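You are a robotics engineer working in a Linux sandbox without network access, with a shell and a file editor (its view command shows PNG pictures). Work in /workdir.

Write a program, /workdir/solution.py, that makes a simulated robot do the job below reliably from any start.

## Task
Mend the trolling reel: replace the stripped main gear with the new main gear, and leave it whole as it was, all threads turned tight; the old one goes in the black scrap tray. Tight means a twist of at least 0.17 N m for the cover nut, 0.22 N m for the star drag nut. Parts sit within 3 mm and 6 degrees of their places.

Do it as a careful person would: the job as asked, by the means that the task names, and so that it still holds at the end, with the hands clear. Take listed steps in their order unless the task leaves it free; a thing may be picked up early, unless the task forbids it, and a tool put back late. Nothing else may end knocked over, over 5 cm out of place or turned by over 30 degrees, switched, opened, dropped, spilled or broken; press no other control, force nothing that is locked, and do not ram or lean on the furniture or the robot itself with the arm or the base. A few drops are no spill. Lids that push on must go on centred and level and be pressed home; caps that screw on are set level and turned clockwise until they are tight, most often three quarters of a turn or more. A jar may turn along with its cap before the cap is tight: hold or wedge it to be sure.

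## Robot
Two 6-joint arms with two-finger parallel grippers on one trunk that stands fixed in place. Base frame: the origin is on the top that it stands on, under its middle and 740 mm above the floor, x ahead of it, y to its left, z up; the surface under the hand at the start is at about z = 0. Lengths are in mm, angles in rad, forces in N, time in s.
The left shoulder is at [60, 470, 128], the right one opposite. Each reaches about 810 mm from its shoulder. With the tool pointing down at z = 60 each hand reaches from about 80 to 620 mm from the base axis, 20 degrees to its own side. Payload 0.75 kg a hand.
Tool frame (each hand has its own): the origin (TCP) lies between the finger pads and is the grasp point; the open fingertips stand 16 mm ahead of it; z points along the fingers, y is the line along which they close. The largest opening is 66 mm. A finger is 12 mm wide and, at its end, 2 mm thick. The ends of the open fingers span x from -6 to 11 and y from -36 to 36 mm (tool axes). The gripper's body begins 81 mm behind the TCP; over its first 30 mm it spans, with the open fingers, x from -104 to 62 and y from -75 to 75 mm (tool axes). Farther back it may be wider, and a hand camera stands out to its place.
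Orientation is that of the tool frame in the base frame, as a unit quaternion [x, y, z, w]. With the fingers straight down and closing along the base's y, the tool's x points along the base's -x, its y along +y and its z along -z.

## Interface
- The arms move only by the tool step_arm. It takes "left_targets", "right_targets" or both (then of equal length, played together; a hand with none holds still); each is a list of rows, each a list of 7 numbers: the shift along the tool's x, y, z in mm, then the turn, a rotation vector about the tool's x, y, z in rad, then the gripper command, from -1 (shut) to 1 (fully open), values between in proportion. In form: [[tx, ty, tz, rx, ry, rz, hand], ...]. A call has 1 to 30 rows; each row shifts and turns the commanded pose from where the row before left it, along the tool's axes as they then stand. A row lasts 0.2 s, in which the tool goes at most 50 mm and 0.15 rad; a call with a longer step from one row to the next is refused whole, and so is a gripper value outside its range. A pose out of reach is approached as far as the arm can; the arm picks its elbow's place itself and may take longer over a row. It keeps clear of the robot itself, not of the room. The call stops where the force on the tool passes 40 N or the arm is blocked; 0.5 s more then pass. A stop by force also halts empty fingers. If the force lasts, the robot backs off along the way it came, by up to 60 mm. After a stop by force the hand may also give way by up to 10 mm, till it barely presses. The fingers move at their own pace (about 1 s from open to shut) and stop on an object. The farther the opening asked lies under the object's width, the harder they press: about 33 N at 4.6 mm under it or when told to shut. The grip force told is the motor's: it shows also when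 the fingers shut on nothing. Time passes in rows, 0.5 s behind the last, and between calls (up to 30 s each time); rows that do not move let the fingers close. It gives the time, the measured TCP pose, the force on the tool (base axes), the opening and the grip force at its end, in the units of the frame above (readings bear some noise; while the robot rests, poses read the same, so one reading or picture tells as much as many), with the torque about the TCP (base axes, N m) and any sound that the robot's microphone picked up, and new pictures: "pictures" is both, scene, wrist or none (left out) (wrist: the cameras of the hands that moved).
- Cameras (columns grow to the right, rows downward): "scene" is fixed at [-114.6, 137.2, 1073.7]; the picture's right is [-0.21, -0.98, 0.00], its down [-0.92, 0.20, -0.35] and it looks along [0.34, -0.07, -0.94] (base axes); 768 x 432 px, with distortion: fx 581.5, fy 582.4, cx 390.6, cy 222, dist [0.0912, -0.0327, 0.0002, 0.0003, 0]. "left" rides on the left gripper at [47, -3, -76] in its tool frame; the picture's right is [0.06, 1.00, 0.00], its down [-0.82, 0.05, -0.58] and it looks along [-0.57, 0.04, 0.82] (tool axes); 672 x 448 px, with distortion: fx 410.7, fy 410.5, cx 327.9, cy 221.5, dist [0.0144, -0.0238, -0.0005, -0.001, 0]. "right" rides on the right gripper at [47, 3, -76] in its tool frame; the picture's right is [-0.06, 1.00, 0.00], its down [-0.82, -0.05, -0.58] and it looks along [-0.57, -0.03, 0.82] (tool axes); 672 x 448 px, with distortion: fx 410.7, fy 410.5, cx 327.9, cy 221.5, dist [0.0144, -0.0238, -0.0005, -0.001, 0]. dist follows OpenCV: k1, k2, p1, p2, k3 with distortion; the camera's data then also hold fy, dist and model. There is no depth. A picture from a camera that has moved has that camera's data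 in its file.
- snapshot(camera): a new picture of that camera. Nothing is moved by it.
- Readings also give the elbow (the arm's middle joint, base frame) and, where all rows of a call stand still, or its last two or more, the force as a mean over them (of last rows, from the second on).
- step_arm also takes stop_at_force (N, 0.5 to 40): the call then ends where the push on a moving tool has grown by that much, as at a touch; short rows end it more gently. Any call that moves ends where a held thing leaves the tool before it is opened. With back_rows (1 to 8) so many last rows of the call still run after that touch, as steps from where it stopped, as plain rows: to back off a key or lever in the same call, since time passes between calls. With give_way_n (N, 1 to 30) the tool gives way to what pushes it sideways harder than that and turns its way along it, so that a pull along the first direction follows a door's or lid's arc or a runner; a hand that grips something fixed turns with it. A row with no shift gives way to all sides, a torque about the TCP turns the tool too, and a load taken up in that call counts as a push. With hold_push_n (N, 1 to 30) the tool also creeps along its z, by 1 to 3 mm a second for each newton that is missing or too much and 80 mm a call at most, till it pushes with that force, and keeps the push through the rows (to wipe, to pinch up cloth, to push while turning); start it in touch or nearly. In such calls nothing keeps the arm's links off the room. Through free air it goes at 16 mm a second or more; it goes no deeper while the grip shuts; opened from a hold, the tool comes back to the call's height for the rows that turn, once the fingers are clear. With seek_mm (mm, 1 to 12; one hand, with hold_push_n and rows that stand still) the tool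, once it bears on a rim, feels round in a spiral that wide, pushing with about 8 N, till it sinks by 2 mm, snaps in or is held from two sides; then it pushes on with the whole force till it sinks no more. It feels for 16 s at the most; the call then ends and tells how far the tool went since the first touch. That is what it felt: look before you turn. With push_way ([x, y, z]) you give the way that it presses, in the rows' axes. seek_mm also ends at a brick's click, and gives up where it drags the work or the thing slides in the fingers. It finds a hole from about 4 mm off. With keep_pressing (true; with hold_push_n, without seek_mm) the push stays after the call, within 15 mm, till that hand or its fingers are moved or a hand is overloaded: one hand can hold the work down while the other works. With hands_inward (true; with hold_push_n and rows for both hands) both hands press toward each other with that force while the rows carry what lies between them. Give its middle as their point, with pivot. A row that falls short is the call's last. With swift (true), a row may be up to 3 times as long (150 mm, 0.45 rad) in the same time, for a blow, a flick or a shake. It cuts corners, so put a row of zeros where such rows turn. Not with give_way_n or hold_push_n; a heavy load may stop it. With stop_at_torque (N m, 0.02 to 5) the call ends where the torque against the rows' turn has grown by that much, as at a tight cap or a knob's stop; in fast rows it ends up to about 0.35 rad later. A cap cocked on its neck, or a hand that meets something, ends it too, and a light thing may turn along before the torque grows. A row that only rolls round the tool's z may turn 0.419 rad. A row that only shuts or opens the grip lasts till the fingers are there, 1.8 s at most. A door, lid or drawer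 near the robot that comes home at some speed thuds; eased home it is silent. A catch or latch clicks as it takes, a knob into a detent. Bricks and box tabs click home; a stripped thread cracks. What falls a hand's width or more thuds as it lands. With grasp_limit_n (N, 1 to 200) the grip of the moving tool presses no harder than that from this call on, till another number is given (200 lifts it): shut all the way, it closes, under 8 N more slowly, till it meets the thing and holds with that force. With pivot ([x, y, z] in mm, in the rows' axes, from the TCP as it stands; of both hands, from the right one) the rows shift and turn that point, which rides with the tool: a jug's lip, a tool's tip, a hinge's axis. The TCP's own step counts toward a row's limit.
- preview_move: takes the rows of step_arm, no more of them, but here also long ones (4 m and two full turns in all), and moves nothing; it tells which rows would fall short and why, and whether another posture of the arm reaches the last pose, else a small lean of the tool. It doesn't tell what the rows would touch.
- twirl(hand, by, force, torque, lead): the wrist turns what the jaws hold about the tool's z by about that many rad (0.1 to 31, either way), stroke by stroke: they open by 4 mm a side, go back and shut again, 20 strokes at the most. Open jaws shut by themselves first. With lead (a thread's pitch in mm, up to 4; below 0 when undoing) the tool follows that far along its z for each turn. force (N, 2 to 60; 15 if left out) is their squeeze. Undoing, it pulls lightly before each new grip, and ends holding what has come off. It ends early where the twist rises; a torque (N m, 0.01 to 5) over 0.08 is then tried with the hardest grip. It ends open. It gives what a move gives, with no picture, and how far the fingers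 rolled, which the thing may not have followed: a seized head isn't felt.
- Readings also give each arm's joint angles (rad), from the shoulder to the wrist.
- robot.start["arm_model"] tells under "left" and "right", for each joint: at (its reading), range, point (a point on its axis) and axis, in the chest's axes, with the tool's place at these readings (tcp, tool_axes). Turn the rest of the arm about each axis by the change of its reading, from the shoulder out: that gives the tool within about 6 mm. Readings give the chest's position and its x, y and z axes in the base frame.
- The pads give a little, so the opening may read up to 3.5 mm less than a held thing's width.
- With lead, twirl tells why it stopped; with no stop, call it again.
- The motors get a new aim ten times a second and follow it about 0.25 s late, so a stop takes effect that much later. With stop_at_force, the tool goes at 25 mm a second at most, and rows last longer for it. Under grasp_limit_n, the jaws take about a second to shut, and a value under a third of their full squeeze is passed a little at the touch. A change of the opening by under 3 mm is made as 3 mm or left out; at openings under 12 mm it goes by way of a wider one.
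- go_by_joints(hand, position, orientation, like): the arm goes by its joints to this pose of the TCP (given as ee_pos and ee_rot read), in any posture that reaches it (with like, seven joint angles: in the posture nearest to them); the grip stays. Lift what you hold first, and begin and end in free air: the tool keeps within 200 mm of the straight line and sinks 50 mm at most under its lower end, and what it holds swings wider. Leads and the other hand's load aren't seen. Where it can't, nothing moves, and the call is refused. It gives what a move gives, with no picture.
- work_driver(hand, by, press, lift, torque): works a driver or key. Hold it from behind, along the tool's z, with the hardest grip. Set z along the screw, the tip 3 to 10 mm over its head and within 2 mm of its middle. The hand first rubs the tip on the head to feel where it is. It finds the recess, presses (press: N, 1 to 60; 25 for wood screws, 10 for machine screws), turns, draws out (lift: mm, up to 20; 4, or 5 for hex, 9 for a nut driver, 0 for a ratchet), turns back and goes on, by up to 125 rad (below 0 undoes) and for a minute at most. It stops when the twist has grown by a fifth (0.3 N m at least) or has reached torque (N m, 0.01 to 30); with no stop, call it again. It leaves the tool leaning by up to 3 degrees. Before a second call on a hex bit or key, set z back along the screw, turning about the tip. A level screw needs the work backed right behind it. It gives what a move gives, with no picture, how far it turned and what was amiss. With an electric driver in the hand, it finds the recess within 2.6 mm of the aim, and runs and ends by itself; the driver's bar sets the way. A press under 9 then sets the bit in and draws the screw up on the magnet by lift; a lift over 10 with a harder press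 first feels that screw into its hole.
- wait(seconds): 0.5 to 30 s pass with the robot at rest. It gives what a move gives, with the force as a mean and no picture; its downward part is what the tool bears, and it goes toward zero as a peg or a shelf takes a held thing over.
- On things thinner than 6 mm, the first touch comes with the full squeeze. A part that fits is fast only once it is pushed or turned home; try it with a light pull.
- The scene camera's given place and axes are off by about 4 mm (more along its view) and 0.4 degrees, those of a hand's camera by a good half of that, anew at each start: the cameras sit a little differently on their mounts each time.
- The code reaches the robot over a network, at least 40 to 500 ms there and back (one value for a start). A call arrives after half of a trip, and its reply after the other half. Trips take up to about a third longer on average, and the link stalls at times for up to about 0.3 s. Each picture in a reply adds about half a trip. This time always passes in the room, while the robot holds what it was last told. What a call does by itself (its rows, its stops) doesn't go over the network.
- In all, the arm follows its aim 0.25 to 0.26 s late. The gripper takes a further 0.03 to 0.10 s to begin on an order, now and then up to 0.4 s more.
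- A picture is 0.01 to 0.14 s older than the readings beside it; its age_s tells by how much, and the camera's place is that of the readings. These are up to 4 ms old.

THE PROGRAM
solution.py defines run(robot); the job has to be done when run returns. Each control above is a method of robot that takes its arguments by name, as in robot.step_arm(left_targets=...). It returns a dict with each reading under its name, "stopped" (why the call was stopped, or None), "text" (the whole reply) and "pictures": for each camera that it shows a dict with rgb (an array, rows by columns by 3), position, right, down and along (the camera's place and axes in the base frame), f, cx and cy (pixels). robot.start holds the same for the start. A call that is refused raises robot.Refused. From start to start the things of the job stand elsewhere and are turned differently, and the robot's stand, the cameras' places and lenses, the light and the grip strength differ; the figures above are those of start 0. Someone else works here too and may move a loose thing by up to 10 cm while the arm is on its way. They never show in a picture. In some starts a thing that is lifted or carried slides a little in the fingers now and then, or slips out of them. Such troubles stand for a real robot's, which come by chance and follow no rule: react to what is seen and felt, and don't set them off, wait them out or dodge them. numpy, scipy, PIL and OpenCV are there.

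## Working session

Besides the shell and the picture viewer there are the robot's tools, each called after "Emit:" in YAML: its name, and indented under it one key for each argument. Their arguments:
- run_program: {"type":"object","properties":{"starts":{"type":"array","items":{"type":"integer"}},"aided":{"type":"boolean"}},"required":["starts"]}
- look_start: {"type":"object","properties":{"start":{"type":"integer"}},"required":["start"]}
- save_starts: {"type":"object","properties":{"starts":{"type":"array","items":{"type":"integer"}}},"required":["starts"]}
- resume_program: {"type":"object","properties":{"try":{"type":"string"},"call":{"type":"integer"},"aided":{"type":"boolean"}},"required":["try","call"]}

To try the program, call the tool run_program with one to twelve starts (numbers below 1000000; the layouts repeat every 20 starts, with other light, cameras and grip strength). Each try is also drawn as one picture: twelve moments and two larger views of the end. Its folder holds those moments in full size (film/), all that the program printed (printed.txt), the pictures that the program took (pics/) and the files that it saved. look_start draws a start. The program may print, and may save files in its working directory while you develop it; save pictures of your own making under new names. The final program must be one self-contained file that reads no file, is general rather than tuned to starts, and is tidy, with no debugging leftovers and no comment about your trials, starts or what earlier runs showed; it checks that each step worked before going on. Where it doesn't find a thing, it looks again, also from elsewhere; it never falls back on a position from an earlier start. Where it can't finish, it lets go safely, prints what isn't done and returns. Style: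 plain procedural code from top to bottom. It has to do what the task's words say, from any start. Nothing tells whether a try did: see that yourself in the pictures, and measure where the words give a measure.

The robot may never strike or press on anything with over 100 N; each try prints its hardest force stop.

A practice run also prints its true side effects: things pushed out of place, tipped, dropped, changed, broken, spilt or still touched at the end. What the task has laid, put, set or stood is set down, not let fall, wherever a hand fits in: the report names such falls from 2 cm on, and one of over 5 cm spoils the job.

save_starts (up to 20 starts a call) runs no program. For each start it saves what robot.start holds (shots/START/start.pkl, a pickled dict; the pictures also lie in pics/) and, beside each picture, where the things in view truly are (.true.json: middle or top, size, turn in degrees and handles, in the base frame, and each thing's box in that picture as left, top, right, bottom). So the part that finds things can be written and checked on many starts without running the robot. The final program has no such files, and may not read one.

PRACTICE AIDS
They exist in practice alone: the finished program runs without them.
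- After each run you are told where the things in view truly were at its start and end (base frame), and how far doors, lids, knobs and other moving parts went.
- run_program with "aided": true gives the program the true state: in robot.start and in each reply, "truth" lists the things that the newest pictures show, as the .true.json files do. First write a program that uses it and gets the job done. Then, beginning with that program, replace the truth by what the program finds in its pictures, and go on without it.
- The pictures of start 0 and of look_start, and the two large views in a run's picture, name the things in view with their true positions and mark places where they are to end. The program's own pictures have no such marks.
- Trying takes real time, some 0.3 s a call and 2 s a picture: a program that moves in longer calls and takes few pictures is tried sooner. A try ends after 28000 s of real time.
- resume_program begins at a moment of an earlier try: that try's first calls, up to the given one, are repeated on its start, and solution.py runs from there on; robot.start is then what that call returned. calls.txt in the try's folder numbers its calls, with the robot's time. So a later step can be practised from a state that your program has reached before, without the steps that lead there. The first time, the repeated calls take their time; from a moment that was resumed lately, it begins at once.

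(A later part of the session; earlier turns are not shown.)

```bash
cd /workdir/dev; cat ctl.py; cat parts.py
```

```text
from geo import *
from kin import *
from hand import *
from parts import *


# ---------------------------------------------------------------- moving an arm

ERROR_WEIGHTS = np.array([2, 2, 1, 80, 80, 80])  # what the tool's shift and turn count for when it is brought in
JOINT_WEIGHTS = np.array([60, 200, 40, 60, 60, 30])  # and what it costs to move each joint for that
CLEAR = 245.0  # above this height the TCP may go anywhere
BEARING = 12.0  # the upward force (N) from which the tool surely bears on something


class Trouble(Exception):
    """A step did not work out."""


def note(arm, reply):
    """Takes over an arm's readings."""
    side = arm['side']
    arm['read'] = pose(reply[side + '_ee_pos'], Rotation.from_quat(reply[side + '_ee_rot']).as_matrix().T)
    arm['q'] = inverse(arm['chain'], arm['read'], np.array(reply[side + '_joint angles'])[JOINTS])
    arm['width'] = reply[side + '_grip_width']
    arm['force'], arm['torque'] = np.array(reply[side + '_wrist_force']), np.array(reply[side + '_wrist_torque'])
    arm['stopped'], arm['text'] = reply['stopped'], reply['text']
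    arm['snapped'] |= 'heard: snap' in reply['text']


def new_arm(robot, side):
    """The state of one arm.
    read, q: the tool's pose and the joints' angles as read. aim: the commanded pose. goal: the angles wanted.
    errors: what the joints' readings and the tool's frame are off by. reel: where the reel stands for this arm.
    doubt: the covariance of these two. droop, slack, trim: by how much the joints trail their command.
    way: how they last turned. grip: the commanded opening. opening: the one that frees the held part.
    held, hold, span: the part in the fingers, its pose in the tool's frame and its width.
    mount: the camera's pose in the tool's frame, found from the fingertips in its picture."""
    arm = dict(side=side, chain=chain_of(robot.start, side), errors=np.zeros(12), reel=None, calibrated=False,
               grip=OPEN, opening=OPEN, held=None, slipped=None, snapped=False,
               doubt=np.diag(np.r_[[0.025] * 6, .5, .5, 2, .004, .004, .004, 10, 10, 1, .1] ** 2),
               droop=np.array([0, -0.012, -0.002, 0, 0, 0]), trim=np.zeros(6), way=np.zeros(6),
               slack=np.array([0.0025, 0.01, 0.0045, 0.002, 0.002, 0.002]))
    note(arm, robot.start)
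    arm['aim'], arm['goal'], arm['shoulder'] = arm['read'], arm['q'], arm['chain']['points'][1]
    cam = dict(robot.start['pictures'][side])
    given, tips = inv(camera_pose(cam)) @ arm['read'], [fingertip(s, arm['width']) for s in (1, -1)]
    tool = fit_pose(cam, tips, given, [16, 12, 10, 8, 6, 4, 3, 2, 1.5, 1, 1], [3, 3, 3, .003, .003, .003])[0]
    dbg('mount', side, untwist(inv(given) @ tool))  #D
    arm['mount'], arm['given mount'] = inv(tool), inv(given)
    return arm


def true_pose(arm, q=None, errors=None):
    """Where the tool truly is when the motors read q."""
    errors = arm['errors'] if errors is None else errors
    return forward(arm['chain'], (arm['q'] if q is None else q) + errors[:6])[0] @ twist(errors[6:])


def wanted(arm):
    return true_pose(arm, arm['goal'])


def joints_for(arm, T, near):
    """The angles that the motors read when the tool truly is at T."""
    return inverse(arm['chain'], T @ inv(twist(arm['errors'][6:])), near + arm['errors'][:6]) - arm['errors'][:6]


def bearing(arm, p):
    return np.arctan2(p[1] - arm['shoulder'][1], p[0] - arm['shoulder'][0])


def radius(arm, p):
    return norm((p - arm['shoulder'])[..., :2], axis=-1)


def posture(arm, T):
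    """Joint angles for T with the elbow up, or None where the arm can't take that pose with ease."""
    wrist = backed(T, 200)[:3, 3]
    if not 170 < radius(arm, wrist) < 640:
        return None
    way = bearing(arm, wrist)
    q = joints_for(arm, T, np.array([way, 0.1, 1.4, 0, 1.6, wrap(way - heading_of(T))]))
    q[5] = wrap(q[5])
    low, high = arm['chain']['limits'].T
    easy = (q > low + 0.12).all() and (q < high - 0.12).all() and q[2] > 0.4 and q[4] > 0.35 and abs(q[3]) < 1.4
    return q if easy and np.abs(gap(true_pose(arm, q), T)).max() < 0.01 else None


def within_reach(arm, T, most=300):
    """T, moved toward or away from the shoulder and rolled off the wrist's stop as far as needed, or None."""
    way = bearing(arm, T[:3, 3]) + np.pi * (radius(arm, T[:3, 3]) < 230)
    for back, spin in product(range(0, most, 3), (0, 0.25, -0.25)):
        near = frame((-back * np.cos(way), -back * np.sin(way), 0)) @ T @ frame(yaw=spin)
        if posture(arm, near) is not None:
            return near
    return None


def line(A, B, pace):
    """Poses on the straight way from A to B, at most pace apart."""
    step = gap(A, B)
    n = int(max(norm(step[:3]) / pace, norm(step[3:]) / 0.12)) + 1
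    poses = [twist(step * k / n) for k in range(1, n + 1)]
    for P in poses:
        P[:3, :3], P[:3, 3] = P[:3, :3] @ A[:3, :3], P[:3, 3] + A[:3, 3]
    return poses


def check_hold(arm):
    if arm['held'] and (arm['width'] < arm['span'] - 4 or 'left the tool' in (arm['stopped'] or '')):
        arm['slipped'], arm['held'] = arm['held'], None
        raise Trouble('the %s has slipped from the fingers' % TITLES[arm['slipped']])


def play(robot, arm, aims, **options):
    """Sends the commanded poses as rows. Tells whether all of them ran."""
    grip = np.clip(2 * arm['grip'] / OPEN - 1, -1, 1)
    rows = [[float(v) for v in (*untwist(inv(A) @ B), grip)] for A, B in zip([arm['aim']] + aims, aims)]
    for k in range(0, len(rows), 30):
        note(arm, robot.step_arm(**{arm['side'] + '_targets': rows[k:k + 30]}, **options))
        done = not arm['stopped'] and 'out of reach' not in arm['text']
        if done:
            arm['aim'] = aims[:k + 30][-1].copy()
        else:
            state('STOP', arm)  #D
            arm['aim'], arm['goal'], arm['way'] = arm['read'], arm['q'], np.zeros(6)
        check_hold(arm)
        if not done:
            return False
    return True


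def command(arm, q):
    """The pose to command so that the joints come to rest at q."""
    return forward(arm['chain'], q + arm['droop'] + arm['trim'] + arm['way'] * arm['slack'])[0]


def anchor(robot, arm):
    """Takes the strain out of the arm and makes the commanded pose known again."""
    arm['way'], arm['goal'] = np.zeros(6), arm['q']
    T = command(arm, arm['q'])
    try:
        note(arm, robot.go_by_joints(hand=arm['side'], like=np.insert(arm['q'], 2, 0).tolist(),
                                     position=T[:3, 3].tolist(),
                                     orientation=Rotation.from_matrix(T[:3, :3]).as_quat().tolist()))
        arm['aim'] = T
    except robot.Refused:  # too near the robot's own body; the command stays as it is
        pass


def follow(robot, arm, poses, **options):
    """Leads the tool through true poses, allowing for the joints' droop and slack. Tells whether it wasn't stopped."""
    aims, turning = [arm['aim']], arm['q']
    for T in poses:
        q = arm['goal'] = joints_for(arm, T, arm['goal'])
        arm['way'] = np.where(np.abs(q - turning) > 0.002, np.sign(q - turning), arm['way'])
        turning = turning + arm['way'] * np.maximum((q - turning) * arm['way'], 0)
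        aim = command(arm, q)
        step = gap(aims[-1], aim)
        aims += [aim] if norm(step[:3]) < 49 and norm(step[3:]) < 0.149 else line(aims[-1], aim, 40)
    return play(robot, arm, aims[1:], **options)


def settle(robot, arm, T, within):
    """Trims the command until the tool is that close to T, gets no closer, or bears on something."""
    for n in range(15):
        if arm['force'][2] > BEARING:
            state('BEARS', arm)  #D
            anchor(robot, arm)
            return
        arm['trim'] = np.clip(arm['trim'] + 0.7 * (arm['goal'] - arm['q']) * np.abs(arm['way']), -0.045, 0.045)
        error = gap(true_pose(arm), T)
        if norm(error * (1, 1, 0.5, 35, 35, 25)) < within * (1 + 0.05 * n) or n == 14:
            break
        J = forward(arm['chain'], arm['q'])[1] * ERROR_WEIGHTS[:, None]
        step = np.linalg.solve(J.T @ J + np.diag(JOINT_WEIGHTS ** 2), J.T @ (error * ERROR_WEIGHTS))
        arm['goal'], arm['way'] = arm['q'] + step, np.sign(step) * (np.abs(step) > 0.0008)
        if not play(robot, arm, line(arm['aim'], command(arm, arm['goal']), 40)):
            raise Trouble('the %s hand has met something' % arm['side'])
    arm['goal'], arm['way'] = arm['q'], np.zeros(6)
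    dbg('settle', n, error * (1, 1, 1, 57, 57, 57))  #D


def try_move(robot, arm, T, pace):
    """Takes the tool to T, or as near as it reaches, in a straight line unless that leads over the arm's base.
    pace: the longest step of a row. Tells whether it wasn't stopped."""
    T = within_reach(arm, T)
    if T is None:
        raise Trouble('a place is out of reach')
    way, turn = gap(wanted(arm), T), posture(arm, T) - arm['goal']
    n = int(max(norm(way[:3]) / pace, norm(turn[[0, 3, 5]]) / 0.13, norm(way[3:]) / 0.13)) + 1
    poses = [true_pose(arm, arm['goal'] + turn * k / n) for k in range(n + 1)]
    chord = np.linspace(wanted(arm)[:3, 3], T[:3, 3], n + 1)
    radii = radius(arm, chord)
    straight = radii.min() > min(200, radii[0] - 10, radii[-1] - 10)
    for P, p in zip(poses, chord):
        P[:3, 3] = p if straight else (*P[:2, 3], p[2])
    if norm(way[:3]) > 60:
        arm['trim'] = arm['trim'] * (1, 0, 0, 1, 0, 1)
    return follow(robot, arm, poses[1:-1] + line(poses[-2], T, min(pace, 12)))


def move(robot, arm, T, within=None, pace=35):
    if not try_move(robot, arm, T, pace):
        raise Trouble('the %s hand was stopped on its way' % arm['side'])
    if within:
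        settle(robot, arm, within_reach(arm, T), within)


def rise(robot, arm, by, pace):
    try_move(robot, arm, raised(wanted(arm), by), pace)


def rise_to(robot, arm, z, pace=25):
    """Goes straight up until the TCP truly is at z or higher."""
    for _ in range(4):
        if true_pose(arm)[2, 3] > z - 2.5:
            return
        rise(robot, arm, z - min(wanted(arm)[2, 3], true_pose(arm)[2, 3]), pace)
    if true_pose(arm)[2, 3] < z - 6:
        raise Trouble('the %s hand is held down' % arm['side'])


def step_down(robot, arm, by):
    """Goes down by one step. Tells whether the tool has come to bear on something."""
    z = arm['read'][2, 3]
    done = follow(robot, arm, line(wanted(arm), raised(wanted(arm), -by), 3))
    state('lower', arm)  #D
    return not done or arm['force'][2] > (8 if z - arm['read'][2, 3] < 0.8 * by else BEARING)


def feel_slack(robot, arm):
    """Nods the shoulder to measure how far it trails either way."""
    q, lags = arm['goal'], []
    for ends in ((0, -0.06), (-0.06, 0)):
        poses = [forward(arm['chain'], q + (0, angle, 0, 0, 0, 0))[0] for angle in np.linspace(*ends, 12)]
        play(robot, arm, line(arm['aim'], poses[0], 40) + poses[1:])
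        lags.append(q[1] + ends[1] - arm['q'][1])
    arm['droop'][1], arm['slack'][1], arm['trim'][1] = np.mean(lags), max(0.45 * (lags[1] - lags[0]), 0), 0
    dbg('slack', np.multiply(lags, 1000))  #D


def set_grip(robot, arm, width):
    arm['grip'] = width
    play(robot, arm, [arm['aim']])


def roll(robot, arm, by):
    """Rolls the open hand quickly about the middle of its pads."""
    n = int(abs(by) / 0.4) + 1
    turns = [frame((PAD, 0, 0), by * k / n) @ frame((-PAD, 0, 0)) for k in range(1, n + 1)]
    start = wanted(arm)
    for D in turns[::3] + turns[-1:]:
        arm['goal'] = joints_for(arm, start @ D, arm['goal'])
    arm['way'] = np.zeros(6)
    play(robot, arm, [arm['aim'] @ D for D in turns])


def on_thread(by):
    """How a nut moves when it is turned clockwise by that much."""
    return frame((0, 0, -PITCH * by / TURN), -by)


def screw(robot, arm, hold, by, rest=0, **options):
    """Turns the hand clockwise about the upright axis of a nut at hold, following the thread, and then stands still
    for rest rows. Tells whether it wasn't stopped."""
    start = wanted(arm)
    axis = frame(apply(start, hold[:3, 3]))
    angles = np.r_[np.linspace(0, by, int(abs(by) / 0.13) + 2)[1:], [by] * rest]
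    return follow(robot, arm, [axis @ on_thread(angle) @ inv(axis) @ start for angle in angles], **options)
from hand import *


# ---------------------------------------------------------------- the reel and its parts
# The reel's frame stands on the table under the main shaft; the small threaded stub is at x = -40.
# A part's own frame lies on its underside, on the shaft that goes through it.

TITLES = dict(reel='reel', leaflet='leaflet', tray='scrap tray', cap='crank cap', crank='crank', star='star drag nut',
              sleeve='spacer sleeve', nut='cover nut', cover='side cover', drum='drag drum', old='stripped gear',
              new='new gear')
PITCH, THREAD = 1.25, 8.0  # a thread's pitch and length
SHAFT_TOP, STUB_TOP = 192.0, 143.8
FLAT = 0.412  # the angle of the side cover's two flat sides


def egg(z, inset=0.0, n=64):
    """Points whose hull is the outline of the side cover."""
    return np.vstack([ring(52.2 - inset, z, -40, n=n), ring(36.2 - inset, z, n=n)])


def egg_slab(z0, z1, inset=0.0, **options):
    return solid(np.vstack([egg(z0, inset), egg(z1, inset)]), spacing=2, **options)


def cover_wall():
    """The side cover's wall, in convex pieces."""
    outer, inner = egg(0, 0, 24)[:, :2], egg(0, 3, 24)[:, :2]
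    return [prism([*outer[ends], *inner[ends]], 0, 38, seen=False) for ends in ConvexHull(outer).simplices]


def repeated(piece, n):
    """A solid n times round the z axis."""
    return [placed([piece], frame(yaw=k * TURN / n))[0] for k in range(n)]


GEAR = [lathe([(26.8, 0), (26.8, 8)], seen=False), lathe([(13, 8), (13, 18)]),
        bore(5.65, 18.05), bore(5.65, -0.05, up=-1)]
STAR_ARM = prism([(0, 5.6), (26.1, 3.3), (28, 0.1), (28, -0.1), (26.1, -3.3), (0, -5.6)], 1.8, 11.2)
KNOBS = [lathe([(8.6, 10), (10, 14.7), (10, 31.9), (7.1, 35.9)], x) for x in (46.5, -46.5)]
CRANK_BAR = solid(np.vstack([ring(r, z, x) for z in (0.9, 9.6) for r, x in ((11.2, 0), (7.1, 48.2), (7.1, -48.2))]))
TRAY_CORNERS = [ring(8, z, x, y, 12) for half, z in ((58, 0), (61, 30)) for x, y in product((half, -half), repeat=2)]
SHAPES = dict(
    reel=[box(-130, 70, -75, 75, 0, 21.1, spacing=3), box(-118, -99, -25.7, 25.7, 21.1, 71.1, spacing=3),
          egg_slab(84.5, 92), lathe([(51.4, 21.1), (51.4, 31.7)], -40),
          lathe([(42, 31.7), (42, 84.5)], -40, seen=False),
          lathe([(3, 170), (3, 190), (1.9, SHAFT_TOP)]), lathe([(3.95, 92), (3.95, 170)]),
          lathe([(2.9, 108), (2.9, 142.6), (2.1, STUB_TOP)], -40), lathe([(12, 92), (12, 108)], -40, seen=False)],
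    old=GEAR,
    new=GEAR,
    drum=[lathe([(19, 0), (19, 10)]), bore(5.7, 10.05), bore(5.7, -0.05, up=-1)],
    cover=[egg_slab(0, 38), lathe([(21, 38), (21, 50)]), bore(4.8, 50.05), bore(4.1, 38.05, -40),
           dict(egg_slab(-0.05, 1, 3), planes=None)],
    nut=[lathe([(7.6, 0), (7.6, 15)]), lathe([(12, 15), (12, 25)]), bore(3.2, 25.05), bore(3.2, -0.05, up=-1)],
    sleeve=[lathe([(9, 0), (9, 16)]), bore(4.85, 16.05), bore(4.85, -0.05, up=-1)],
    star=[*repeated(STAR_ARM, 6), lathe([(12, 0), (12, 12)]), bore(4.1, 12.05), bore(5.2, -0.05, up=-1)],
    crank=[*KNOBS, CRANK_BAR, bore(4.3, 9.65), bore(3.15, 0.85, up=-1)],
    cap=[lathe([(9.5, 0), (9.5, 14.4), (9.2, 16.5), (2, 18)])],
    leaflet=[solid([(x + 0.545 * z, y, z) for x in (0, 1) for y in (-210, 210) for z in (0, 265)], 6)],
    tray=[dict(solid(np.vstack(TRAY_CORNERS), 3), planes=None), box(-66, 66, -66, 66, 0, 4, seen=False),
          *repeated(box(66, 70, -67, 67, 0, 30, seen=False), 4)])

# For searches: the cap's groove and bore tell its ends apart, and from afar a gear's teeth blur into a rim.
GROOVED_CAP = [lathe([(9.4, 0), (9.4, 13.4)]), lathe([(9.3, 13.4), (9.1, 16.1), (2, 18)]), bore(3.4, -0.05, up=-1)]
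FAR_GEAR = [lathe([(27, 0), (27, 8)]), *GEAR[1:]]
NEAR_SHAPES = dict(SHAPES, cap=GROOVED_CAP)
FAR_SHAPES = dict(NEAR_SHAPES, old=FAR_GEAR, new=FAR_GEAR)
# For planning: a finger fits into the cover, and the leaflet's stand is given a berth.
HOLLOW_SHAPES = dict(SHAPES, cover=[*cover_wall(), egg_slab(35, 38, seen=False), SHAPES['cover'][1]])
LEAFLET_STAND = [solid([(x, y, z) for x, z in ((-15, 0), (130, 270), (195, 0)) for y in (-220, 220)], seen=False)]

# Colours, as the least and the most (hue, saturation, value).
RED, BLUE = ((-20, .42, .15), (12, 1, 1)), ((205, .6, .15), (235, 1, 1))
GOLD, BRASS, BROWN = ((33, .45, .15), (62, 1, 1)), ((33, .57, .1), (60, 1, 1)), ((16, .28, .15), (45, .6, 1))
WHITE, SILVER = ((-60, 0, .6), (300, .25, 1)), ((-60, 0, .18), (300, .33, 1))
GREY, DARK = ((-60, 0, 0), (300, .3, 1)), ((-60, 0, 0), (300, .3, .6))
TINTS = dict(reel=None, leaflet=WHITE, tray=DARK, cap=RED, crank=GREY, star=GOLD, sleeve=BLUE, nut=SILVER, cover=DARK,
             drum=RED, old=BROWN, new=BRASS)
# The ways in which each thing can lie: its tilt, and the turn after which it then looks the same, both in degrees.
RESTS = dict(reel={0: 360}, leaflet={0: 60}, tray={0: 90}, cap={0: 0, 90: 360, 180: 0},
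             crank={0: 180, 93: 360, 180: 180}, star={0: 60, 90: 180, 180: 60}, sleeve={0: 0, 90: 180},
             nut={0: 0, 75: 360, 90: 360, 180: 0}, cover=dict.fromkeys((0, 28, -28, 90, -90, 170), 360),
             drum={0: 0, 90: 180}, old={0: 0, 90: 360, 180: 0}, new={0: 0, 90: 360, 180: 0})
ROLLS = {('cover', 90): -FLAT, ('cover', -90): FLAT, ('cover', 170): np.pi / 2}  # about its own z, before it is tilted


def across(spots, spins=range(0, 360, 15)):
    """Pinches (pose, width) across a part at each (x, z, width), with the hand turned by any of spins (degrees)."""
    return [(down((x, 0, z), np.radians(spin)), width) for (x, z, width), spin in product(spots, spins)]


def along(spots):
    """Pinches at each (x, z, width) with the fingers closing along a part's z."""
    return [(down((x, 0, z), 0) @ twist([0, 0, 0, side * np.pi / 2, 0, 0]), width)
            for side, (x, z, width) in product((1, -1), spots)]


def new_part(seat, tips, width, opening, spot, turn=0.0, period=None, tight=None, pinches=(), faces=()):
    """seat: its place on the reel. tips: the fingertips' height over its underside when it is held from above.
    width, opening: of the fingers, on it and round it. spot: near where it is laid aside. turn: of the hand against it.
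    period: the turn after which it looks the same. tight: the twist that it needs and the twist to aim at.
    pinches: where it can be taken aslant. faces: where it can be taken if those fail."""
    return dict(seat=frame(seat), tips=tips, width=width, opening=opening, spot=np.array([*spot, 0.0]), turn=turn,
                period=period, tight=tight, pinches=pinches or across([(0, tips + 5.5, width)]), faces=faces)


WALL_PINCHES = [(frame(yaw=-side * FLAT) @ down((-18, side * 34.7, 9), spin), 3)
                for side, spin in product((1, -1), (0, np.pi))]
GEAR_PART = new_part((0, 0, 96), 10.5, 25.2, 42, (420, -470), pinches=across([(0, 15, 25.2), (0, 4, 54)]),
                     faces=along([(19, 4, 8), (-19, 4, 8)]))
PARTS = dict(
    cap=new_part((0, 0, 180), 3.5, 17.6, 34, (240, -545), faces=along([(0, 9, 17.5)])),
    crank=new_part((0, 0, 170), 2, 21, 38, (290, -475), period=np.pi, faces=along([(14, 5.2, 8.7), (-14, 5.2, 8.7)]),
                   pinches=across([(0, 5.2, 21), (46.5, 24, 19), (-46.5, 24, 19)], range(0, 360, 90))),
    star=new_part((0, 0, 158), 3, 37, 66, (265, -615), period=np.pi / 3, tight=(0.22, 0.40),
                  pinches=across([(0, 3.5, 55), (0, 8.5, 55)], range(30, 360, 60))),
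    sleeve=new_part((0, 0, 142), 3.5, 16.4, 34, (290, -545), faces=along([(0, 8, 15.5)])),
    nut=new_part((-40, 0, 130), 15.5, 22.6, 33, (340, -545), tight=(0.17, 0.30),
                 pinches=across([(0, 20.5, 22.6), (0, 6, 13.8)]), faces=along([(0, 12.5, 24.5)])),
    cover=new_part((0, 0, 92), 41, 41, 53, (450, -580), turn=-np.pi / 2, period=TURN, faces=WALL_PINCHES),
    drum=new_part((0, 0, 114), 2.5, 36.6, 54, (340, -615), faces=along([(0, 5, 9.5)])),
    old=GEAR_PART,
    new=GEAR_PART)
TURNING_SPOT = np.array([410.0, -490, 0])  # for a part that can't be set down upright at once


def shaft_top(name):
    return STUB_TOP if name == 'nut' else SHAFT_TOP


def reel_shape(job, without=None):
    """The reel with the parts that are on it now."""
    parts = [s for name, T in job['on'].items() if name != without for s in placed(SHAPES[name], T)]
    return SHAPES['reel'] + parts


def things(job, arm, without=None):
    """All that is known to stand on the table, as (solids, pose), the reel first."""
    lying = [(SHAPES[name], P) for name, P in job['lying'].items() if name != without]
    return [(reel_shape(job), arm['reel'])] + lying
```

```bash
cd /workdir/dev; cat find.py; cat main.py
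```

```text
from plan import *


# ---------------------------------------------------------------- searching for things

HINT, LIKELY, SURE = 0.12, 0.24, 0.35  # scores of a search
LOOKOUT = 285.0  # the height from which a hand looks over the table
SWEEP = ((300, -520), (230, -280), (230, -40), (230, 230), (300, 500))  # places from which it sees all of it


def resting(name, solids, tilt, yaw):
    """The pose in which a thing, tilted by that many degrees, rests on z = 0 with its middle over the origin."""
    T = frame(yaw=yaw) @ twist([0, 0, 0, np.radians(tilt), 0, 0]) @ frame(yaw=ROLLS.get((name, tilt), 0))
    low, high = bounds(solids, T)
    return frame((*-(low + high)[:2] / 2, -low[2])) @ T


def places(known, name, near, reach, step):
    """Points round near on which a thing may rest: on the table, for a part also on the known things and its shaft."""
    p = grid(reach, step) + (*near[:2], 0)
    p = p[(p[:, 0] > -120) & (p[:, 0] < 620) & (np.abs(p[:, 1]) < 720)]
    if name not in PARTS:
        return p
    sky = np.array([*near[:2], 1e5])
    depth = depth_along([(solids, frame(-sky) @ T) for solids, T in known], p - sky)
    p[:, 2] = sky[2] * (1 - np.minimum(depth, 1))
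    seat = PARTS[name]['seat']
    x, y, _ = np.mean(bounds(SHAPES[name], seat), 0)
    shaft = apply(known[0][1], [(x, y, z) for z in np.arange(seat[2, 3], shaft_top(name) + step, step)])
    return np.vstack([p, shaft[norm(shaft[:, :2] - near[:2], axis=1) < reach]])


def rough_matches(cam, solids, name, spots, spread, step):
    """Poses at the spots in which a thing, lying in any of its ways, suits the picture best; no two of them alike."""
    view, size = inv(cam['T']), np.ptp(bounds(solids, frame()), axis=0).max()
    cells = np.unique(spots // (24 * step), axis=0, return_inverse=True)[1].ravel()
    matches, best = [], []
    for tilt, period in RESTS[name].items():
        for yaw in np.arange(0, np.radians(period) + 1e-3, min(4 * step / size, 0.4)) - np.radians(period) / 2:
            R = resting(name, solids, tilt, yaw)
            for at in (spots[cells == cell] for cell in set(cells)):
                shifts = (at - at.mean(0)) @ view[:3, :3].T
                scores = scan(cam, solids, view @ frame(at.mean(0)) @ R, shifts, spread, tint=TINTS[name])
                matches.append((scores.max(), frame(at[scores.argmax()]) @ R))
    for _, P in sorted(matches, key=first, reverse=True):
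        if len(best) < 12 and all(distance(P, Q) > 12 for Q in best):
            best.append(P)
    return best


def odds_of(job, name, solids, P):
    """How credible it is that a thing lies at P, from 0 to 1."""
    known, thing = things(job, job['right']), [(solids, P)]
    doubts = ((0.0, collide(thing, job['fixed'], -6)),
              (0.4, in_the_air(job, solids, P)),
              (0.5, sunk(solids, inv(known[0][1]) @ P, SHAPES['reel'][0]) > 4.5),
              (0.7, collide(thing, known[1:], -6)),  # these may have been pushed aside
              (0.7, P[2, 2] < -0.9 and name not in ('nut', 'cover')))  # an underside has fewer edges to fit
    return np.prod([odds for odds, holds in doubts if holds])


def search(cam, job, name, near, reach):
    """Looks over a picture for a thing within reach of near. Gives (score, pose) of what may be it, the best first."""
    def judged(P, tilt, odds=1.0):
        P, fit = fit_lying(cam, solids, P, others, tilt, WIDE if spread > 4 else NEAR)
        odds *= odds_of(job, name, solids, P) if known else 1
        return odds * fit * scan(cam, solids, view @ P, np.zeros((1, 3)), 2, others, TINTS[name])[0], P

    view, pixel = inv(cam['T']), norm(cam['T'][:3, 3] - near) / cam['f']
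    solids = reel_shape(job) if name == 'reel' else (FAR_SHAPES if pixel > 0.7 else NEAR_SHAPES)[name]
    known = [] if name == 'reel' else things(job, job['right'])
    others, size = hiding(cam, known + job['fixed']), np.ptp(bounds(solids, frame()), axis=0)
    spread = int(np.clip(size.max() / pixel / 30, 3, 8))
    spots = places(known, name, near, reach, spread * pixel)
    p = apply(view, spots + (0, 0, size.min() / 2))
    shown = in_view(cam, p) & (p[:, 2] > 50)
    spots = spots[shown][depth_along(others if name in PARTS else [], p[shown]) > 1 - size.min() / p[shown, 2]]
    guesses = rough_matches(cam, solids, name, spots, spread, spread * pixel)
    found = [judged(P, 0.06 if name in PARTS else 0.005) for P in guesses]
    if name in ('crank', 'star', 'cover'):  # these are wide enough to lie propped up on something
        found += [judged(judged(P, 0.3)[1], 0.3, 0.9) for _, P in sorted(found, key=first)[-5:]]
    found.sort(key=first, reverse=True)
    dbg('search', name, *['%.2f %s %d;' % (s, P[:3, 3].round(), np.degrees(np.arccos(min(1, P[2, 2])))) for s, P in found[:3]], 'cpu', round(time.process_time()))  #D
    keep(cam, job, job['right'], 'search ' + name, [(name, view @ P) for _, P in found[:1]], near=near, reach=reach)  #D
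    return found


def arm_for(job, p):
    return job['left' if p[1] > 110 else 'right']


def other_arm(job, arm):
    return job['left' if arm is job['right'] else 'right']


def calibrate(robot, job, arm):
    """Looks at the reel from several sides, to learn where it stands and how the arm's readings err."""
    stands = (((15, -35, 262), -0.9), ((20, 0, 255), 0), ((15, 20, 255), 0.7), ((0, -30, 245), -1.5))
    side = frame() if arm['side'] == 'right' else frame((-40, 0, 0), np.pi)
    good = 0
    rise_to(robot, arm, CLEAR)
    for n, (p, turn) in enumerate(stands):
        move(robot, arm, arm['reel'] @ side @ down(p, np.pi + turn))
        if n == 0:
            feel_slack(robot, arm)
        good += see_reel(robot, job, arm, moved=1.5 if good else 12)
    dbg('errors', np.degrees(arm['errors'][:6]), arm['errors'][6:9], arm['reel'][:3, 3])  #D
    if good < 3:
        raise Trouble('the reel is not where it was seen')
    arm['calibrated'] = True


def take_turn(robot, job, arm):
    """Makes way for an arm and, if it hasn't yet, lets it learn its errors from the reel."""
    go_home(robot, other_arm(job, arm))
    if job['right']['calibrated'] and not arm['calibrated']:
        arm['reel'] = job['right']['reel']
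        calibrate(robot, job, arm)


def view_of(robot, job, p, turn, lowest=LOOKOUT):
    """A picture of the place p, looking that far off the arm's own way, from as low down to lowest as there is room."""
    arm = arm_for(job, p)
    take_turn(robot, job, arm)
    arm['grip'] = OPEN
    for z in (*np.arange(p[2] + lowest, CLEAR, 40), LOOKOUT):
        ahead = 47 - 0.36 * (z + 76 - p[2])  # puts p in the gap between the fingers
        T = within_reach(arm, frame((*p[:2], z), bearing(arm, p) + turn + job['veer']) @ down((ahead, 0, 0), 0))
        if T is None:
            continue
        if z < LOOKOUT and has_room(job, arm, T, OPEN, 25):
            travel(robot, job, arm, T)
            break
        if z == LOOKOUT and not collide([(HOUSING, T)], job['fixed'] + job['barred'], 10):
            rise_to(robot, arm, CLEAR)
            move(robot, arm, T)
    return look(robot, arm)


def views(robot, job, name):
    """Pictures in which to search, each with the place and reach to search: round where the thing was last,
    then from the scene camera, then all over the table."""
    turns = (0, 1.5, -1.5, 2.7)
    if name in job['last']:
        for turn in turns:
            yield view_of(robot, job, job['last'][name] * (1, 1, 0.5), turn), job['last'][name] * (1, 1, 0), 260
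    go_home(robot, job['left'])
    go_home(robot, job['right'])
    cam = robot.snapshot(camera='scene')['pictures']['scene']
    yield dict(cam, T=camera_pose(cam), hand=[]), np.array([250.0, 0, 0]), 700 if name in PARTS else 480
    for turn in turns[:3]:
        for x, y in sorted(SWEEP, key=lambda p: abs(p[1] - (230 if name == 'new' else -100))):
            yield view_of(robot, job, np.array([x, y, 0.0]), turn), np.array([x, y, 0.0]), 260


def find_reel(robot, job, name):
    """Finds the reel and, unless it stands where it was known to stand, has the right arm learn its errors from it."""
    left, right = job['left'], job['right']
    for cam, near, reach in views(robot, job, name):
        found = search(cam, job, name, near, reach)
        if not found or found[0][0] < 0.2:
            continue
        P = found[0][1]
        if right['calibrated'] and norm(gap(P, right['reel']) * (1, 1, 0, 0, 0, 100)) < 16:
            return
        left['reel'] = right['reel'] = frame((*P[:2, 3], 0), yaw_of(P))
        left['calibrated'] = right['calibrated'] = False
        go_home(robot, left)
        try:
            calibrate(robot, job, right)
            return
        except Trouble:  # it was something else
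            continue
    raise Trouble('the reel is nowhere to be seen')


def find_leaflet(robot, job, name):
    """Notes where the leaflet stands, if there is one, so as to keep clear of it."""
    for cam, near, reach in views(robot, job, name):
        blank = cv2.morphologyEx(cam['rgb'], cv2.MORPH_CLOSE, np.ones((15, 15)))  # wipes out its printed lines
        found = search(dict(cam, rgb=blank), job, name, near, reach)
        if found and found[0][0] > 0.18:
            dbg('LEAFLET', apply(found[0][1], (96.5, 0, 0)), np.degrees(yaw_of(found[0][1])), tr(NAMES['leaflet']))  #D
            job['fixed'].append((LEAFLET_STAND, levelled(found[0][1])))
            return


def look_closely(robot, job, name, p):
    """Searches for a thing at p from close by, and from several sides unless it is plain at once.
    Gives (score, pose) of the best find, which counts for more if every view bears it out."""
    found, size = [], np.ptp(bounds(SHAPES[name], frame()), axis=0).max()
    for turn in (0.8, -0.8, 0):
        cam = view_of(robot, job, p, turn, max(100, 1.4 * size))
        found += search(cam, job, name, p, 50)[:1] or [(0.0, frame(p))]
        if found[-1][0] > SURE:
            return found[-1]
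    best, P = max(found, key=first)
    least = min(score if norm(gap(P, Q)[:3]) < 8 else 0 for score, Q in found)
    return max(best, 1.4 * least), P


def note_place(job, name, P):
    """Notes a thing that was found at P as being on its shaft, or else as lying there."""
    job['last'].pop(name, None)
    dbg('LOCATED', name, P[:3, 3], P[:3, 2], 'truth', tr(NAMES[name]))  #D
    if name in PARTS:
        on, seat, period = inv(job['right']['reel']) @ P, PARTS[name]['seat'], PARTS[name]['period']
        if norm((on - seat)[:2, 3]) < 5 and on[2, 3] > seat[2, 3] - 5 and on[2, 2] > 0.93:
            job['on'][name] = frame((*seat[:2, 3], on[2, 3]), wrap(yaw_of(on), period) if period else 0)
            return
    job['lying'][name] = levelled(P) if P[2, 2] > 0.98 else P


def locate(robot, job, name):
    """Finds a thing, makes sure of it from close by, and notes where it is."""
    hints, checked, best = [], [np.full(3, np.inf)], (LIKELY, None)
    for cam, near, reach in views(robot, job, name):
        hints += [(score, np.mean(bounds(SHAPES[name], P), 0)) for score, P in search(cam, job, name, near, reach)]
        for _ in range(2):
            hints = [(score, p) for score, p in hints if score > HINT and norm(p - checked, axis=1).min() > 30]
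            if hints and best[0] < SURE:
                checked.append(max(hints, key=first)[1])
                best = max(best, look_closely(robot, job, name, checked[-1]), key=first)
        if best[0] >= SURE:
            break
    if best[1] is None:
        raise Trouble('the %s is nowhere to be seen' % TITLES[name])
    note_place(job, name, best[1])
from work import *


# ---------------------------------------------------------------- the job

def take_off(robot, job, name):
    fetch(robot, job, name)
    lay_aside(robot, job, job['right'])


def scrap(robot, job, name):
    """Lays a part in the scrap tray, after a last look at the tray from above it."""
    def aim():
        spot = job['lying']['tray'][:3, 3] + (0, 0, 4)
        return choose_place(dict(job, barred=job['barred'][:1]), arm, spot, 20, 1)

    arm = job['right']
    if 'tray' not in job['lying']:
        locate(robot, job, 'tray')
    fetch(robot, job, name)
    travel(robot, job, arm, raised(aim()[0], 60))
    see_lying(robot, job, arm, 'tray', 20)
    set_down(robot, job, arm, *aim())
    see_lying(robot, job, arm, 'tray', 10)
    low, high = bounds(SHAPES[name], inv(job['lying']['tray']) @ job['lying'][name])
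    if max(*-low[:2], *high[:2]) > 68 or high[2] > 32:
        raise Trouble('the %s does not lie in the scrap tray' % TITLES[name])


def put_back(robot, job, name):
    fetch(robot, job, name)
    (screw_on if PARTS[name]['tight'] else put_on)(robot, job, job['right'], name)


def put_down(robot, job, arm):
    """Lays aside what a hand holds or, failing that, lowers it from the hand's home until it bears on something."""
    try:
        lay_aside(robot, job, arm)
    except Trouble:
        if not arm['held']:
            raise
        go_home(robot, arm)
        rise(robot, arm, over_table(arm) - wanted(arm)[2, 3], 25)
        while wanted(arm)[2, 3] > overhang(arm) - 20 and not step_down(robot, arm, 4):
            pass
        job['last'][arm['held']] = true_pose(arm)[:3, 3]


def free_hands(robot, job):
    """After a mishap: puts down what a hand still holds, opens the fingers and lifts the hands."""
    for arm in (job['left'], job['right']):
        anchor(robot, arm)
        if arm['held']:
            put_down(robot, job, arm)
        open_up(robot, arm)
        if arm['read'][2, 3] < 200:
            try_move(robot, arm, backed(wanted(arm), 40), 8)
        rise_to(robot, arm, CLEAR, 15)
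        set_grip(robot, arm, OPEN)


def find_reel_again(robot, job):
    """Makes sure that the reel still stands where it stood."""
    right = job['right']
    if right['calibrated']:
        take_turn(robot, job, right)
        move(robot, right, right['reel'] @ down((20, 0, 255), np.pi))
        if see_reel(robot, job, right):
            return
    job['last']['reel'] = right['reel'][:3, 3]
    find_reel(robot, job, 'reel')


def find_tray_again(robot, job):
    """Notes the place of the scrap tray anew, since a falling part can push it."""
    if 'tray' in job['lying']:
        P = job['lying']['tray']
        score, P = refit(job, job['right'], view_of(robot, job, P[:3, 3], 0.8, 190), 'tray', P, 40)
        dbg('tray', round(score, 2), gap(job['lying']['tray'], P) * (1, 1, 1, 57, 57, 57), P[:3, 3], tr(NAMES['tray']))  #D
        if score > 0.72:
            job['lying']['tray'] = P


def attempt(robot, job, step, name):
    """Does one step, starting it afresh after a mishap. Tells whether it got done."""
    job['failed'] = []
    for tries in range(7):
        job['veer'] = 0.25 * tries * (-1) ** tries
        try:
            if tries:
                free_hands(robot, job)
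            if tries and step is not find_reel:
                find_reel_again(robot, job)
                find_tray_again(robot, job)
            step(robot, job, name)
            return True
        except (Trouble, robot.Refused) as trouble:
            print('Mishap: %s.' % trouble)
            dbg('TROUBLE', trouble, true_pose(job['right'])[:3, 3])  #D
            for arm in (job['left'], job['right']):
                if arm['slipped']:
                    job['last'][arm['slipped']], arm['slipped'] = true_pose(arm)[:3, 3], None
    return False


def withdraw(robot, job):
    try:
        free_hands(robot, job)
        go_home(robot, job['left'])
        go_home(robot, job['right'])
    except (Trouble, robot.Refused) as trouble:
        print('The hands could not be drawn back: %s.' % trouble)


STACK = ('drum', 'cover', 'nut', 'sleeve', 'star', 'crank', 'cap')  # what sits over the main gear, from the bottom up
STEPS = [(find_reel, 'reel', 'find the %s'),
         (find_leaflet, 'leaflet', 'find the %s'),
         (locate, 'tray', 'find the %s'),
         *[(take_off, name, 'take off the %s') for name in reversed(STACK)],
         (scrap, 'old', 'put the %s in the scrap tray'),
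         *[(put_back, name, 'fit the %s') for name in ('new', *STACK)]]


def run(robot):
    robot = Counting(robot)  #D
    left, right = new_arm(robot, 'left'), new_arm(robot, 'right')
    # on: the parts on the reel, in its frame. lying: things on the table. last: where a lost thing was last.
    # fixed: the robot's body and the leaflet. barred: other space to keep out of.
    # failed: the grips that went wrong in this step. veer: by how much the views are turned, anew for each try.
    job = dict(left=left, right=right, on={name: PARTS[name]['seat'] for name in (*reversed(STACK), 'old')},
               lying={}, last={}, failed=[], veer=0.0, barred=[(BEHIND_MAST, frame())],
               fixed=[(MAST, frame()), *[(UNDER_SHOULDER, frame(arm['shoulder'])) for arm in (left, right)]])
    job = DEV['job'] = resumed(robot) or job  #D
    for k, (step, name, _) in enumerate(STEPS):
        if skip(job, k): continue  #D
        if not attempt(robot, job, step, name):
            print('Not done: %s.' % '; '.join(words % TITLES[thing] for _, thing, words in STEPS[k:]))
            break
        job['done'] = k + 1; checkpoint(job, step.__name__ + ' ' + name)  #D
    else:
        print('The reel is mended.')
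    withdraw(robot, job)
```

```bash
cd /workdir/dev; cat ev.sh lg.sh; W=170 ./ev.sh 044_start143 740 800
```

```text
#!/bin/bash
# ev.sh RUN FROM TO : the events of a run
./lg.sh $1 | awk -F'[][]' -v a=${2:-0} -v b=${3:-99999} '$2>=a && $2<=b' | grep -E "search|LOCATED|TROUBLE|GRIP|SABOT|part |set |fitted|rests" | sed -e 's/; cpu.*//' | cut -c1-${W:-150}
#!/bin/bash
cd /workdir; d=runs/$1; [ -n "$1" -a -d "$d" ] || d=$(ls -d runs/$1* | tail -1)
sed -e "s/stops so far.*//" -e 's/(the readings are from after the stop); //' -e 's/the commanded pose is now the measured one/REBASED/' -e 's/  */ /g' -e 's/\[ /[/g' -e 's/ \]/]/g' $d/log.txt
[741] part old 0.86 [-0.46 0.04 -1. 0. -0. 0.37] [165.39 -239.55 2.73]
[742] part tray 0.86 [0.2 0.25 0.78 0. 0. -0.8] [165.47 -238.33 -0.34]
[745] search new 0.07 [242. -619. 26.] 86; 0.07 [82. 265. 26.] 90; 0.07 [269. -615. 0.] 0
[758] search new 0.21 [146. 265. 1.] 3; 0.10 [148. 265. 27.] 96; 0.09 [150. 267. 27.] 97
[760] search new 0.50 [150. 264. 1.] 1; 0.43 [151. 264. 17.] 178; 0.15 [144. 269. 26.] 87
[760] LOCATED new [149.7 264.48 0.63] [0.02 0.01 1.] truth ([143.0, 267.0, 13.0], -99.0, 0)
[760] GRIP left new True lean -0.0 42.0
[762] part new 0.75 [-1.17 -3.71 -0.34 0. 0. 0.13] [148.53 260.77 0.29]
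[764] part new 0.77 [0.71 -1.04 -0.06 0. 0. -0.01] [149.25 259.73 0.23]
[765] TROUBLE the left hand was stopped on its way [299.14 -469.66 296.89]
[784] GRIP left new True lean -0.0 42.0
[786] part new 0.75 [1.04 -1.16 -0.27 0. 0. 0.06] [150.29 258.57 -0.03]
[788] part new 0.74 [0.45 -1.31 0.06 0. 0. -0.06] [150.74 257.25 0.03]
[789] TROUBLE the left hand was stopped on its way [298.67 -469.45 296.64]
```

```bash
cd /workdir/dev; ./lg.sh 044_start143 | awk -F'[][]' '$2>=758 && $2<=792' | cut -c1-260; ./lg.sh 044_start143 | awk -F'[][]' '$2>=876 && $2<=892' | cut -c1-260; cat harness.py; ls ../runs/044_start143; ls ../runs/044_start143/film
```

```text
[758] search new 0.21 [146. 265. 1.] 3; 0.10 [148. 265. 27.] 96; 0.09 [150. 267. 27.] 97; cpu 84
[760] search new 0.50 [150. 264. 1.] 1; 0.43 [151. 264. 17.] 178; 0.15 [144. 269. 26.] 87; cpu 85
[760] LOCATED new [149.7 264.48 0.63] [0.02 0.01 1.] truth ([143.0, 267.0, 13.0], -99.0, 0)
[760] GRIP left new True lean -0.0 42.0
[762] part new 0.75 [-1.17 -3.71 -0.34 0. 0. 0.13] [148.53 260.77 0.29]
[763] settle 0 [-0.48 -1.07 -0.65 0.06 0.26 -0.1]
[764] part new 0.77 [0.71 -1.04 -0.06 0. 0. -0.01] [149.25 259.73 0.23]
[765] STOP pad [150.7 258. 20.3] z [0.4 -0.6] lag [-2.7 1.9 12.8 0.3 0.4 -0.6] w 42.0 F [-1.7 0.4 5.3] [-0.01 -0.21 0.] roll -0.04 
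[765] TROUBLE the left hand was stopped on its way [299.14 -469.66 296.89]
[778] see None 0 0.81 [-0.45 -0.06 -1.5 0.02 0.13 0.1]
[778] surprise 4.8
[781] tray 0.86 [-1.1 1.33 -2.51 0. 0. 0.73] [164.38 -237. -2.85] ([169.0, -238.0, 15.0], -97.0, 0)
[784] GRIP left new True lean -0.0 42.0
[786] part new 0.75 [1.04 -1.16 -0.27 0. 0. 0.06] [150.29 258.57 -0.03]
[787] settle 0 [0.68 -0.83 -1.7 -0.09 -0.02 0.21]
[788] part new 0.74 [0.45 -1.31 0.06 0. 0. -0.06] [150.74 257.25 0.03]
[789] STOP pad [152. 255.1 20.4] z [0.6 -0.7] lag [-1.2 3. 12.4 0.5 0.5 -0.2] w 42.0 F [-0.9 0.7 3.5] [-0.04 -0.14 0.03] roll 0.21 
[789] TROUBLE the left hand was stopped on its way [298.67 -469.45 296.64]
[878] GRIP left new True lean -0.0 42.0
[880] part new 0.74 [2.06 -2.85 -0.45 0. 0. -0.11] [157.21 243.68 0.63]
[881] settle 0 [0.84 0.27 -0.82 0.16 -0.27 0.37]
[882] part new 0.76 [0.12 -1.16 0.27 0. 0. 0.09] [157.33 242.53 0.9]
[883] BEARS pad [158.3 240.6 20.4] z [0.5 -0.9] lag [-0.9 2. -8.6 0.7 0.3 -0.5] w 42.3 F [-4. 7.4 40.1] [0.92 -0.29 0.21] roll 0.21 
[885] grip new pad [159.2 240.6 20.9] z [0.6 -1.1] lag [0.6 -2. 3.4 -0.7 -0.2 0.3] w 25.2 F [1.2 -2.1 0.3] [-0.12 -0.18 -0.04] roll 0.2 
import pickle, glob, os, time
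np.set_printoptions(precision=2, suppress=True, linewidth=200)
DEV = dict(calls=0, shots=0, reply=None, job=None, truths={})
NAMES = dict(cap='crank cap', crank='reel crank', star='star drag nut', sleeve='spacer sleeve', nut='cover nut', cover='side cover', drum='drag drum', old='stripped main gear', new='new main gear', tray='black scrap tray', leaflet='gear change leaflet')
def skip(job, k): return k < job.get('done', 0)
def dbg(*a):
    with open('log.txt', 'a') as f: print(f"[{DEV['calls']}]", *a, file=f)
def keep(cam, job, arm, tag='', show=(), **more):
    c = {k: v for k, v in cam.items() if k not in ('edge', 'hand', 'rgb') and isinstance(k, str)}
    c['hand_n'] = len(cam['hand']); c['side'] = next((s for s in ('left', 'right') if s in job and len(cam['hand']) and np.allclose(cam['hand'][0][1], fingers_at(inv(job[s]['mount']), job[s]['width'])[0][1])), None)
    if c['side']: arm = dict(job[c['side']], reel=arm['reel'])
    c['png'] = cv2.imencode('.png', cam['rgb'])[1]; c['show'] = list(show)
    pickle.dump(dict(cam=c, reel=arm.get('reel'), on=dict(job.get('on', {}), reel=np.eye(4)), lying=dict(job.get('lying', {})), width=arm['width'], mount=arm['mount'], side=arm['side'], tag=tag, held=arm['held'], hold=arm.get('hold'),
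                     truth=DEV['reply'].get('truth'), truths=DEV['truths'], leaflet=job['fixed'][3][1] if len(job['fixed']) > 3 else None, **more), open(f"cam_{DEV['calls']:03d}.pkl", 'wb'))
def truth(name):
    return DEV['truths'].get(name)
def tr(name):
    t = truth(name); return t and (t['centre'], t['yaw'], t['tilt'])
class Counting:
    def __init__(s, robot): s._r = robot; s.start = robot.start; s.Refused = robot.Refused; s._see(robot.start)
    def _see(s, r):
        DEV['reply'] = r
        for t in r.get('truth') or ():
            if 'centre' in t: DEV['truths'][t['name']] = t
    def __getattr__(s, n):
        def f(**k):
            r = sabotage(s, k) if n == 'step_arm' and SABOTAGE else None
            if r is None: r = getattr(s._r, n)(**k); DEV['calls'] += 1
            s._see(r)
            for l in r['text'].split('\n'):
                if 'heard' in l: dbg('HEARD', l[:200])
            return r
        return f
def checkpoint(job, name):
    pickle.dump((job, DEV['calls'], DEV.get('truths')), open(f"ck_{DEV['calls']:04d}.pkl", 'wb')); dbg('== checkpoint', name, 'call', DEV['calls'], 'cpu', round(time.process_time()))
def resumed(robot):
    if robot.start['clock'] > 0:
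        import base64, zlib
        job, DEV['calls'], DEV['truths'] = pickle.loads(zlib.decompress(base64.b64decode(SAVED))); DEV['job'] = job; job.setdefault('failed', []); job.setdefault('veer', 0.0); return job
def state(tag, arm):
    T = true_pose(arm); job = DEV['job']
    if arm['reel'] is not None and np.linalg.norm(T[:2, 3] - arm['reel'][:2, 3]) < 80: T = inv(arm['reel']) @ T
    extra = [l[:300] for l in arm['text'].split('\n') if not l.startswith(('left_', 'right_', 'chest', 'clock', 'truth', 'right joints', 'left joints'))]
    dbg(tag, 'pad', apply(T, (PAD, 0, TIP)).round(1), 'z', (T[:2, 2] * 57.3).round(1), 'lag', (gap(arm['read'], arm['aim']) * (1, 1, 1, 57, 57, 57)).round(1), 'w', arm['width'], 'F', arm['force'], arm['torque'], 'roll', round(arm['q'][5], 2), *extra)
def shot(robot, job, arm, tag=''):
    cam = look(robot, arm); keep(cam, job, arm, tag); return cam
SABOTAGE = 0
def sabotage(s, k):
    job = DEV['job']
    if not job: return None
    rng = DEV.setdefault('rng', np.random.default_rng(int(abs(s.start['right_ee_pos'][0] * 10 + s.start['left_ee_pos'][2] * 1000 + SALT))))
    side = 'left' if 'left_targets' in k else 'right'
    name, rows = job[side]['held'], k[side + '_targets']
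    key = (name, job.get('done', 0))
    if name is None: return None
    plan = DEV.setdefault('plan', {})
    if key not in plan: plan[key] = int(rng.integers(*ROWS)) if rng.random() < SABOTAGE and name in VICTIMS else -1
    if plan[key] < 0 or len(k) > 1: return None
    if plan[key] > len(rows): plan[key] -= len(rows); return None
    n, plan[key] = max(plan[key], 1), -1
    wide = min(1.0, 2 * (job[side]['width'] + 16) / OPEN - 1)
    extra = (rows[n:n + 2] + [[0.0] * 7] * 2)[:2]
    rows = rows[:n][-24:] if n <= 24 else None
    if rows is None: return None
    r = s._r.step_arm(**{side + '_targets': rows + [list(e[:6]) + [wide] for e in extra] + [[0.0] * 6 + [wide]] * 2}); DEV['calls'] += 1
    dbg('SABOTAGE', name, r[side + '_ee_pos'])
    return dict(r, stopped='the held thing left the tool')
SALT, ROWS, VICTIMS = 0, (6, 40), list(PARTS)
calls.txt
cam_003.pkl
cam_007.pkl
cam_009.pkl
cam_011.pkl
cam_013.pkl
cam_015.pkl
cam_016.pkl
cam_018.pkl
cam_022.pkl
cam_025.pkl
cam_031.pkl
cam_035.pkl
cam_048.pkl
cam_054.pkl
cam_058.pkl
cam_064.pkl
cam_068.pkl
cam_082.pkl
cam_087.pkl
cam_091.pkl
cam_101.pkl
cam_1018.pkl
cam_1021.pkl
cam_1025.pkl
cam_1038.pkl
cam_1062.pkl
cam_1065.pkl
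cam_1069.pkl
cam_108.pkl
cam_1089.pkl
cam_1096.pkl
cam_1098.pkl
cam_1102.pkl
cam_1106.pkl
cam_1118.pkl
cam_1133.pkl
cam_1139.pkl
cam_1142.pkl
cam_115.pkl
cam_1160.pkl
cam_1167.pkl
cam_1180.pkl
cam_1187.pkl
cam_1189.pkl
cam_1191.pkl
cam_1195.pkl
cam_1199.pkl
cam_1212.pkl
cam_122.pkl
cam_1227.pkl
cam_1231.pkl
cam_1234.pkl
cam_1247.pkl
cam_1248.pkl
cam_1280.pkl
cam_129.pkl
cam_1302.pkl
cam_1323.pkl
cam_1343.pkl
cam_1364.pkl
cam_137.pkl
cam_1383.pkl
cam_1402.pkl
cam_1417.pkl
cam_1421.pkl
cam_1425.pkl
cam_1440.pkl
cam_1441.pkl
cam_145.pkl
cam_1462.pkl
cam_1466.pkl
cam_1470.pkl
cam_1484.pkl
cam_1485.pkl
cam_1506.pkl
cam_1516.pkl
cam_152.pkl
cam_1524.pkl
cam_1532.pkl
cam_1539.pkl
cam_1546.pkl
cam_1553.pkl
cam_1559.pkl
cam_1572.pkl
cam_1576.pkl
cam_1579.pkl
cam_1592.pkl
cam_1593.pkl
cam_160.pkl
cam_1614.pkl
cam_1619.pkl
cam_1622.pkl
cam_1644.pkl
cam_1651.pkl
cam_1653.pkl
cam_1655.pkl
cam_1657.pkl
cam_1669.pkl
cam_1670.pkl
cam_1691.pkl
cam_174.pkl
cam_181.pkl
cam_184.pkl
cam_186.pkl
cam_190.pkl
cam_199.pkl
cam_213.pkl
cam_218.pkl
cam_222.pkl
cam_229.pkl
cam_233.pkl
cam_245.pkl
cam_250.pkl
cam_253.pkl
cam_273.pkl
cam_293.pkl
cam_314.pkl
cam_333.pkl
cam_355.pkl
cam_375.pkl
cam_394.pkl
cam_412.pkl
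cam_427.pkl
cam_434.pkl
cam_436.pkl
cam_438.pkl
cam_442.pkl
cam_463.pkl
cam_469.pkl
cam_471.pkl
cam_475.pkl
cam_479.pkl
cam_492.pkl
cam_506.pkl
cam_510.pkl
cam_514.pkl
cam_521.pkl
cam_533.pkl
cam_537.pkl
cam_541.pkl
cam_549.pkl
cam_553.pkl
cam_566.pkl
cam_570.pkl
cam_575.pkl
cam_595.pkl
cam_602.pkl
cam_605.pkl
cam_607.pkl
cam_611.pkl
cam_619.pkl
cam_623.pkl
cam_637.pkl
cam_642.pkl
cam_645.pkl
cam_664.pkl
cam_671.pkl
cam_674.pkl
cam_676.pkl
cam_680.pkl
cam_700.pkl
cam_706.pkl
cam_708.pkl
cam_710.pkl
cam_714.pkl
cam_722.pkl
cam_725.pkl
cam_727.pkl
cam_741.pkl
cam_742.pkl
cam_745.pkl
cam_749.pkl
cam_751.pkl
cam_753.pkl
cam_755.pkl
cam_758.pkl
cam_760.pkl
cam_762.pkl
cam_764.pkl
cam_778.pkl
cam_786.pkl
cam_788.pkl
cam_802.pkl
cam_809.pkl
cam_811.pkl
cam_825.pkl
cam_833.pkl
cam_835.pkl
cam_849.pkl
cam_856.pkl
cam_858.pkl
cam_872.pkl
cam_880.pkl
cam_882.pkl
cam_894.pkl
cam_908.pkl
cam_913.pkl
cam_917.pkl
cam_930.pkl
cam_952.pkl
cam_959.pkl
cam_972.pkl
cam_976.pkl
cam_979.pkl
cam_991.pkl
cam_992.pkl
ck_0013.pkl
ck_0015.pkl
ck_0018.pkl
ck_0048.pkl
ck_0082.pkl
ck_0213.pkl
ck_0245.pkl
ck_0533.pkl
ck_0566.pkl
ck_0637.pkl
ck_0742.pkl
ck_0972.pkl
ck_1018.pkl
ck_1062.pkl
ck_1417.pkl
ck_1462.pkl
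ck_1572.pkl
ck_1614.pkl
ck_1691.pkl
film
film.png
log.txt
pics
printed.txt
solution.py
00_0s.png
01_57s.png
02_129s.png
03_210s.png
04_436s.png
05_662s.png
06_907s.png
07_1116s.png
08_1507s.png
09_1856s.png
10_2403s.png
11_2644s.png
```

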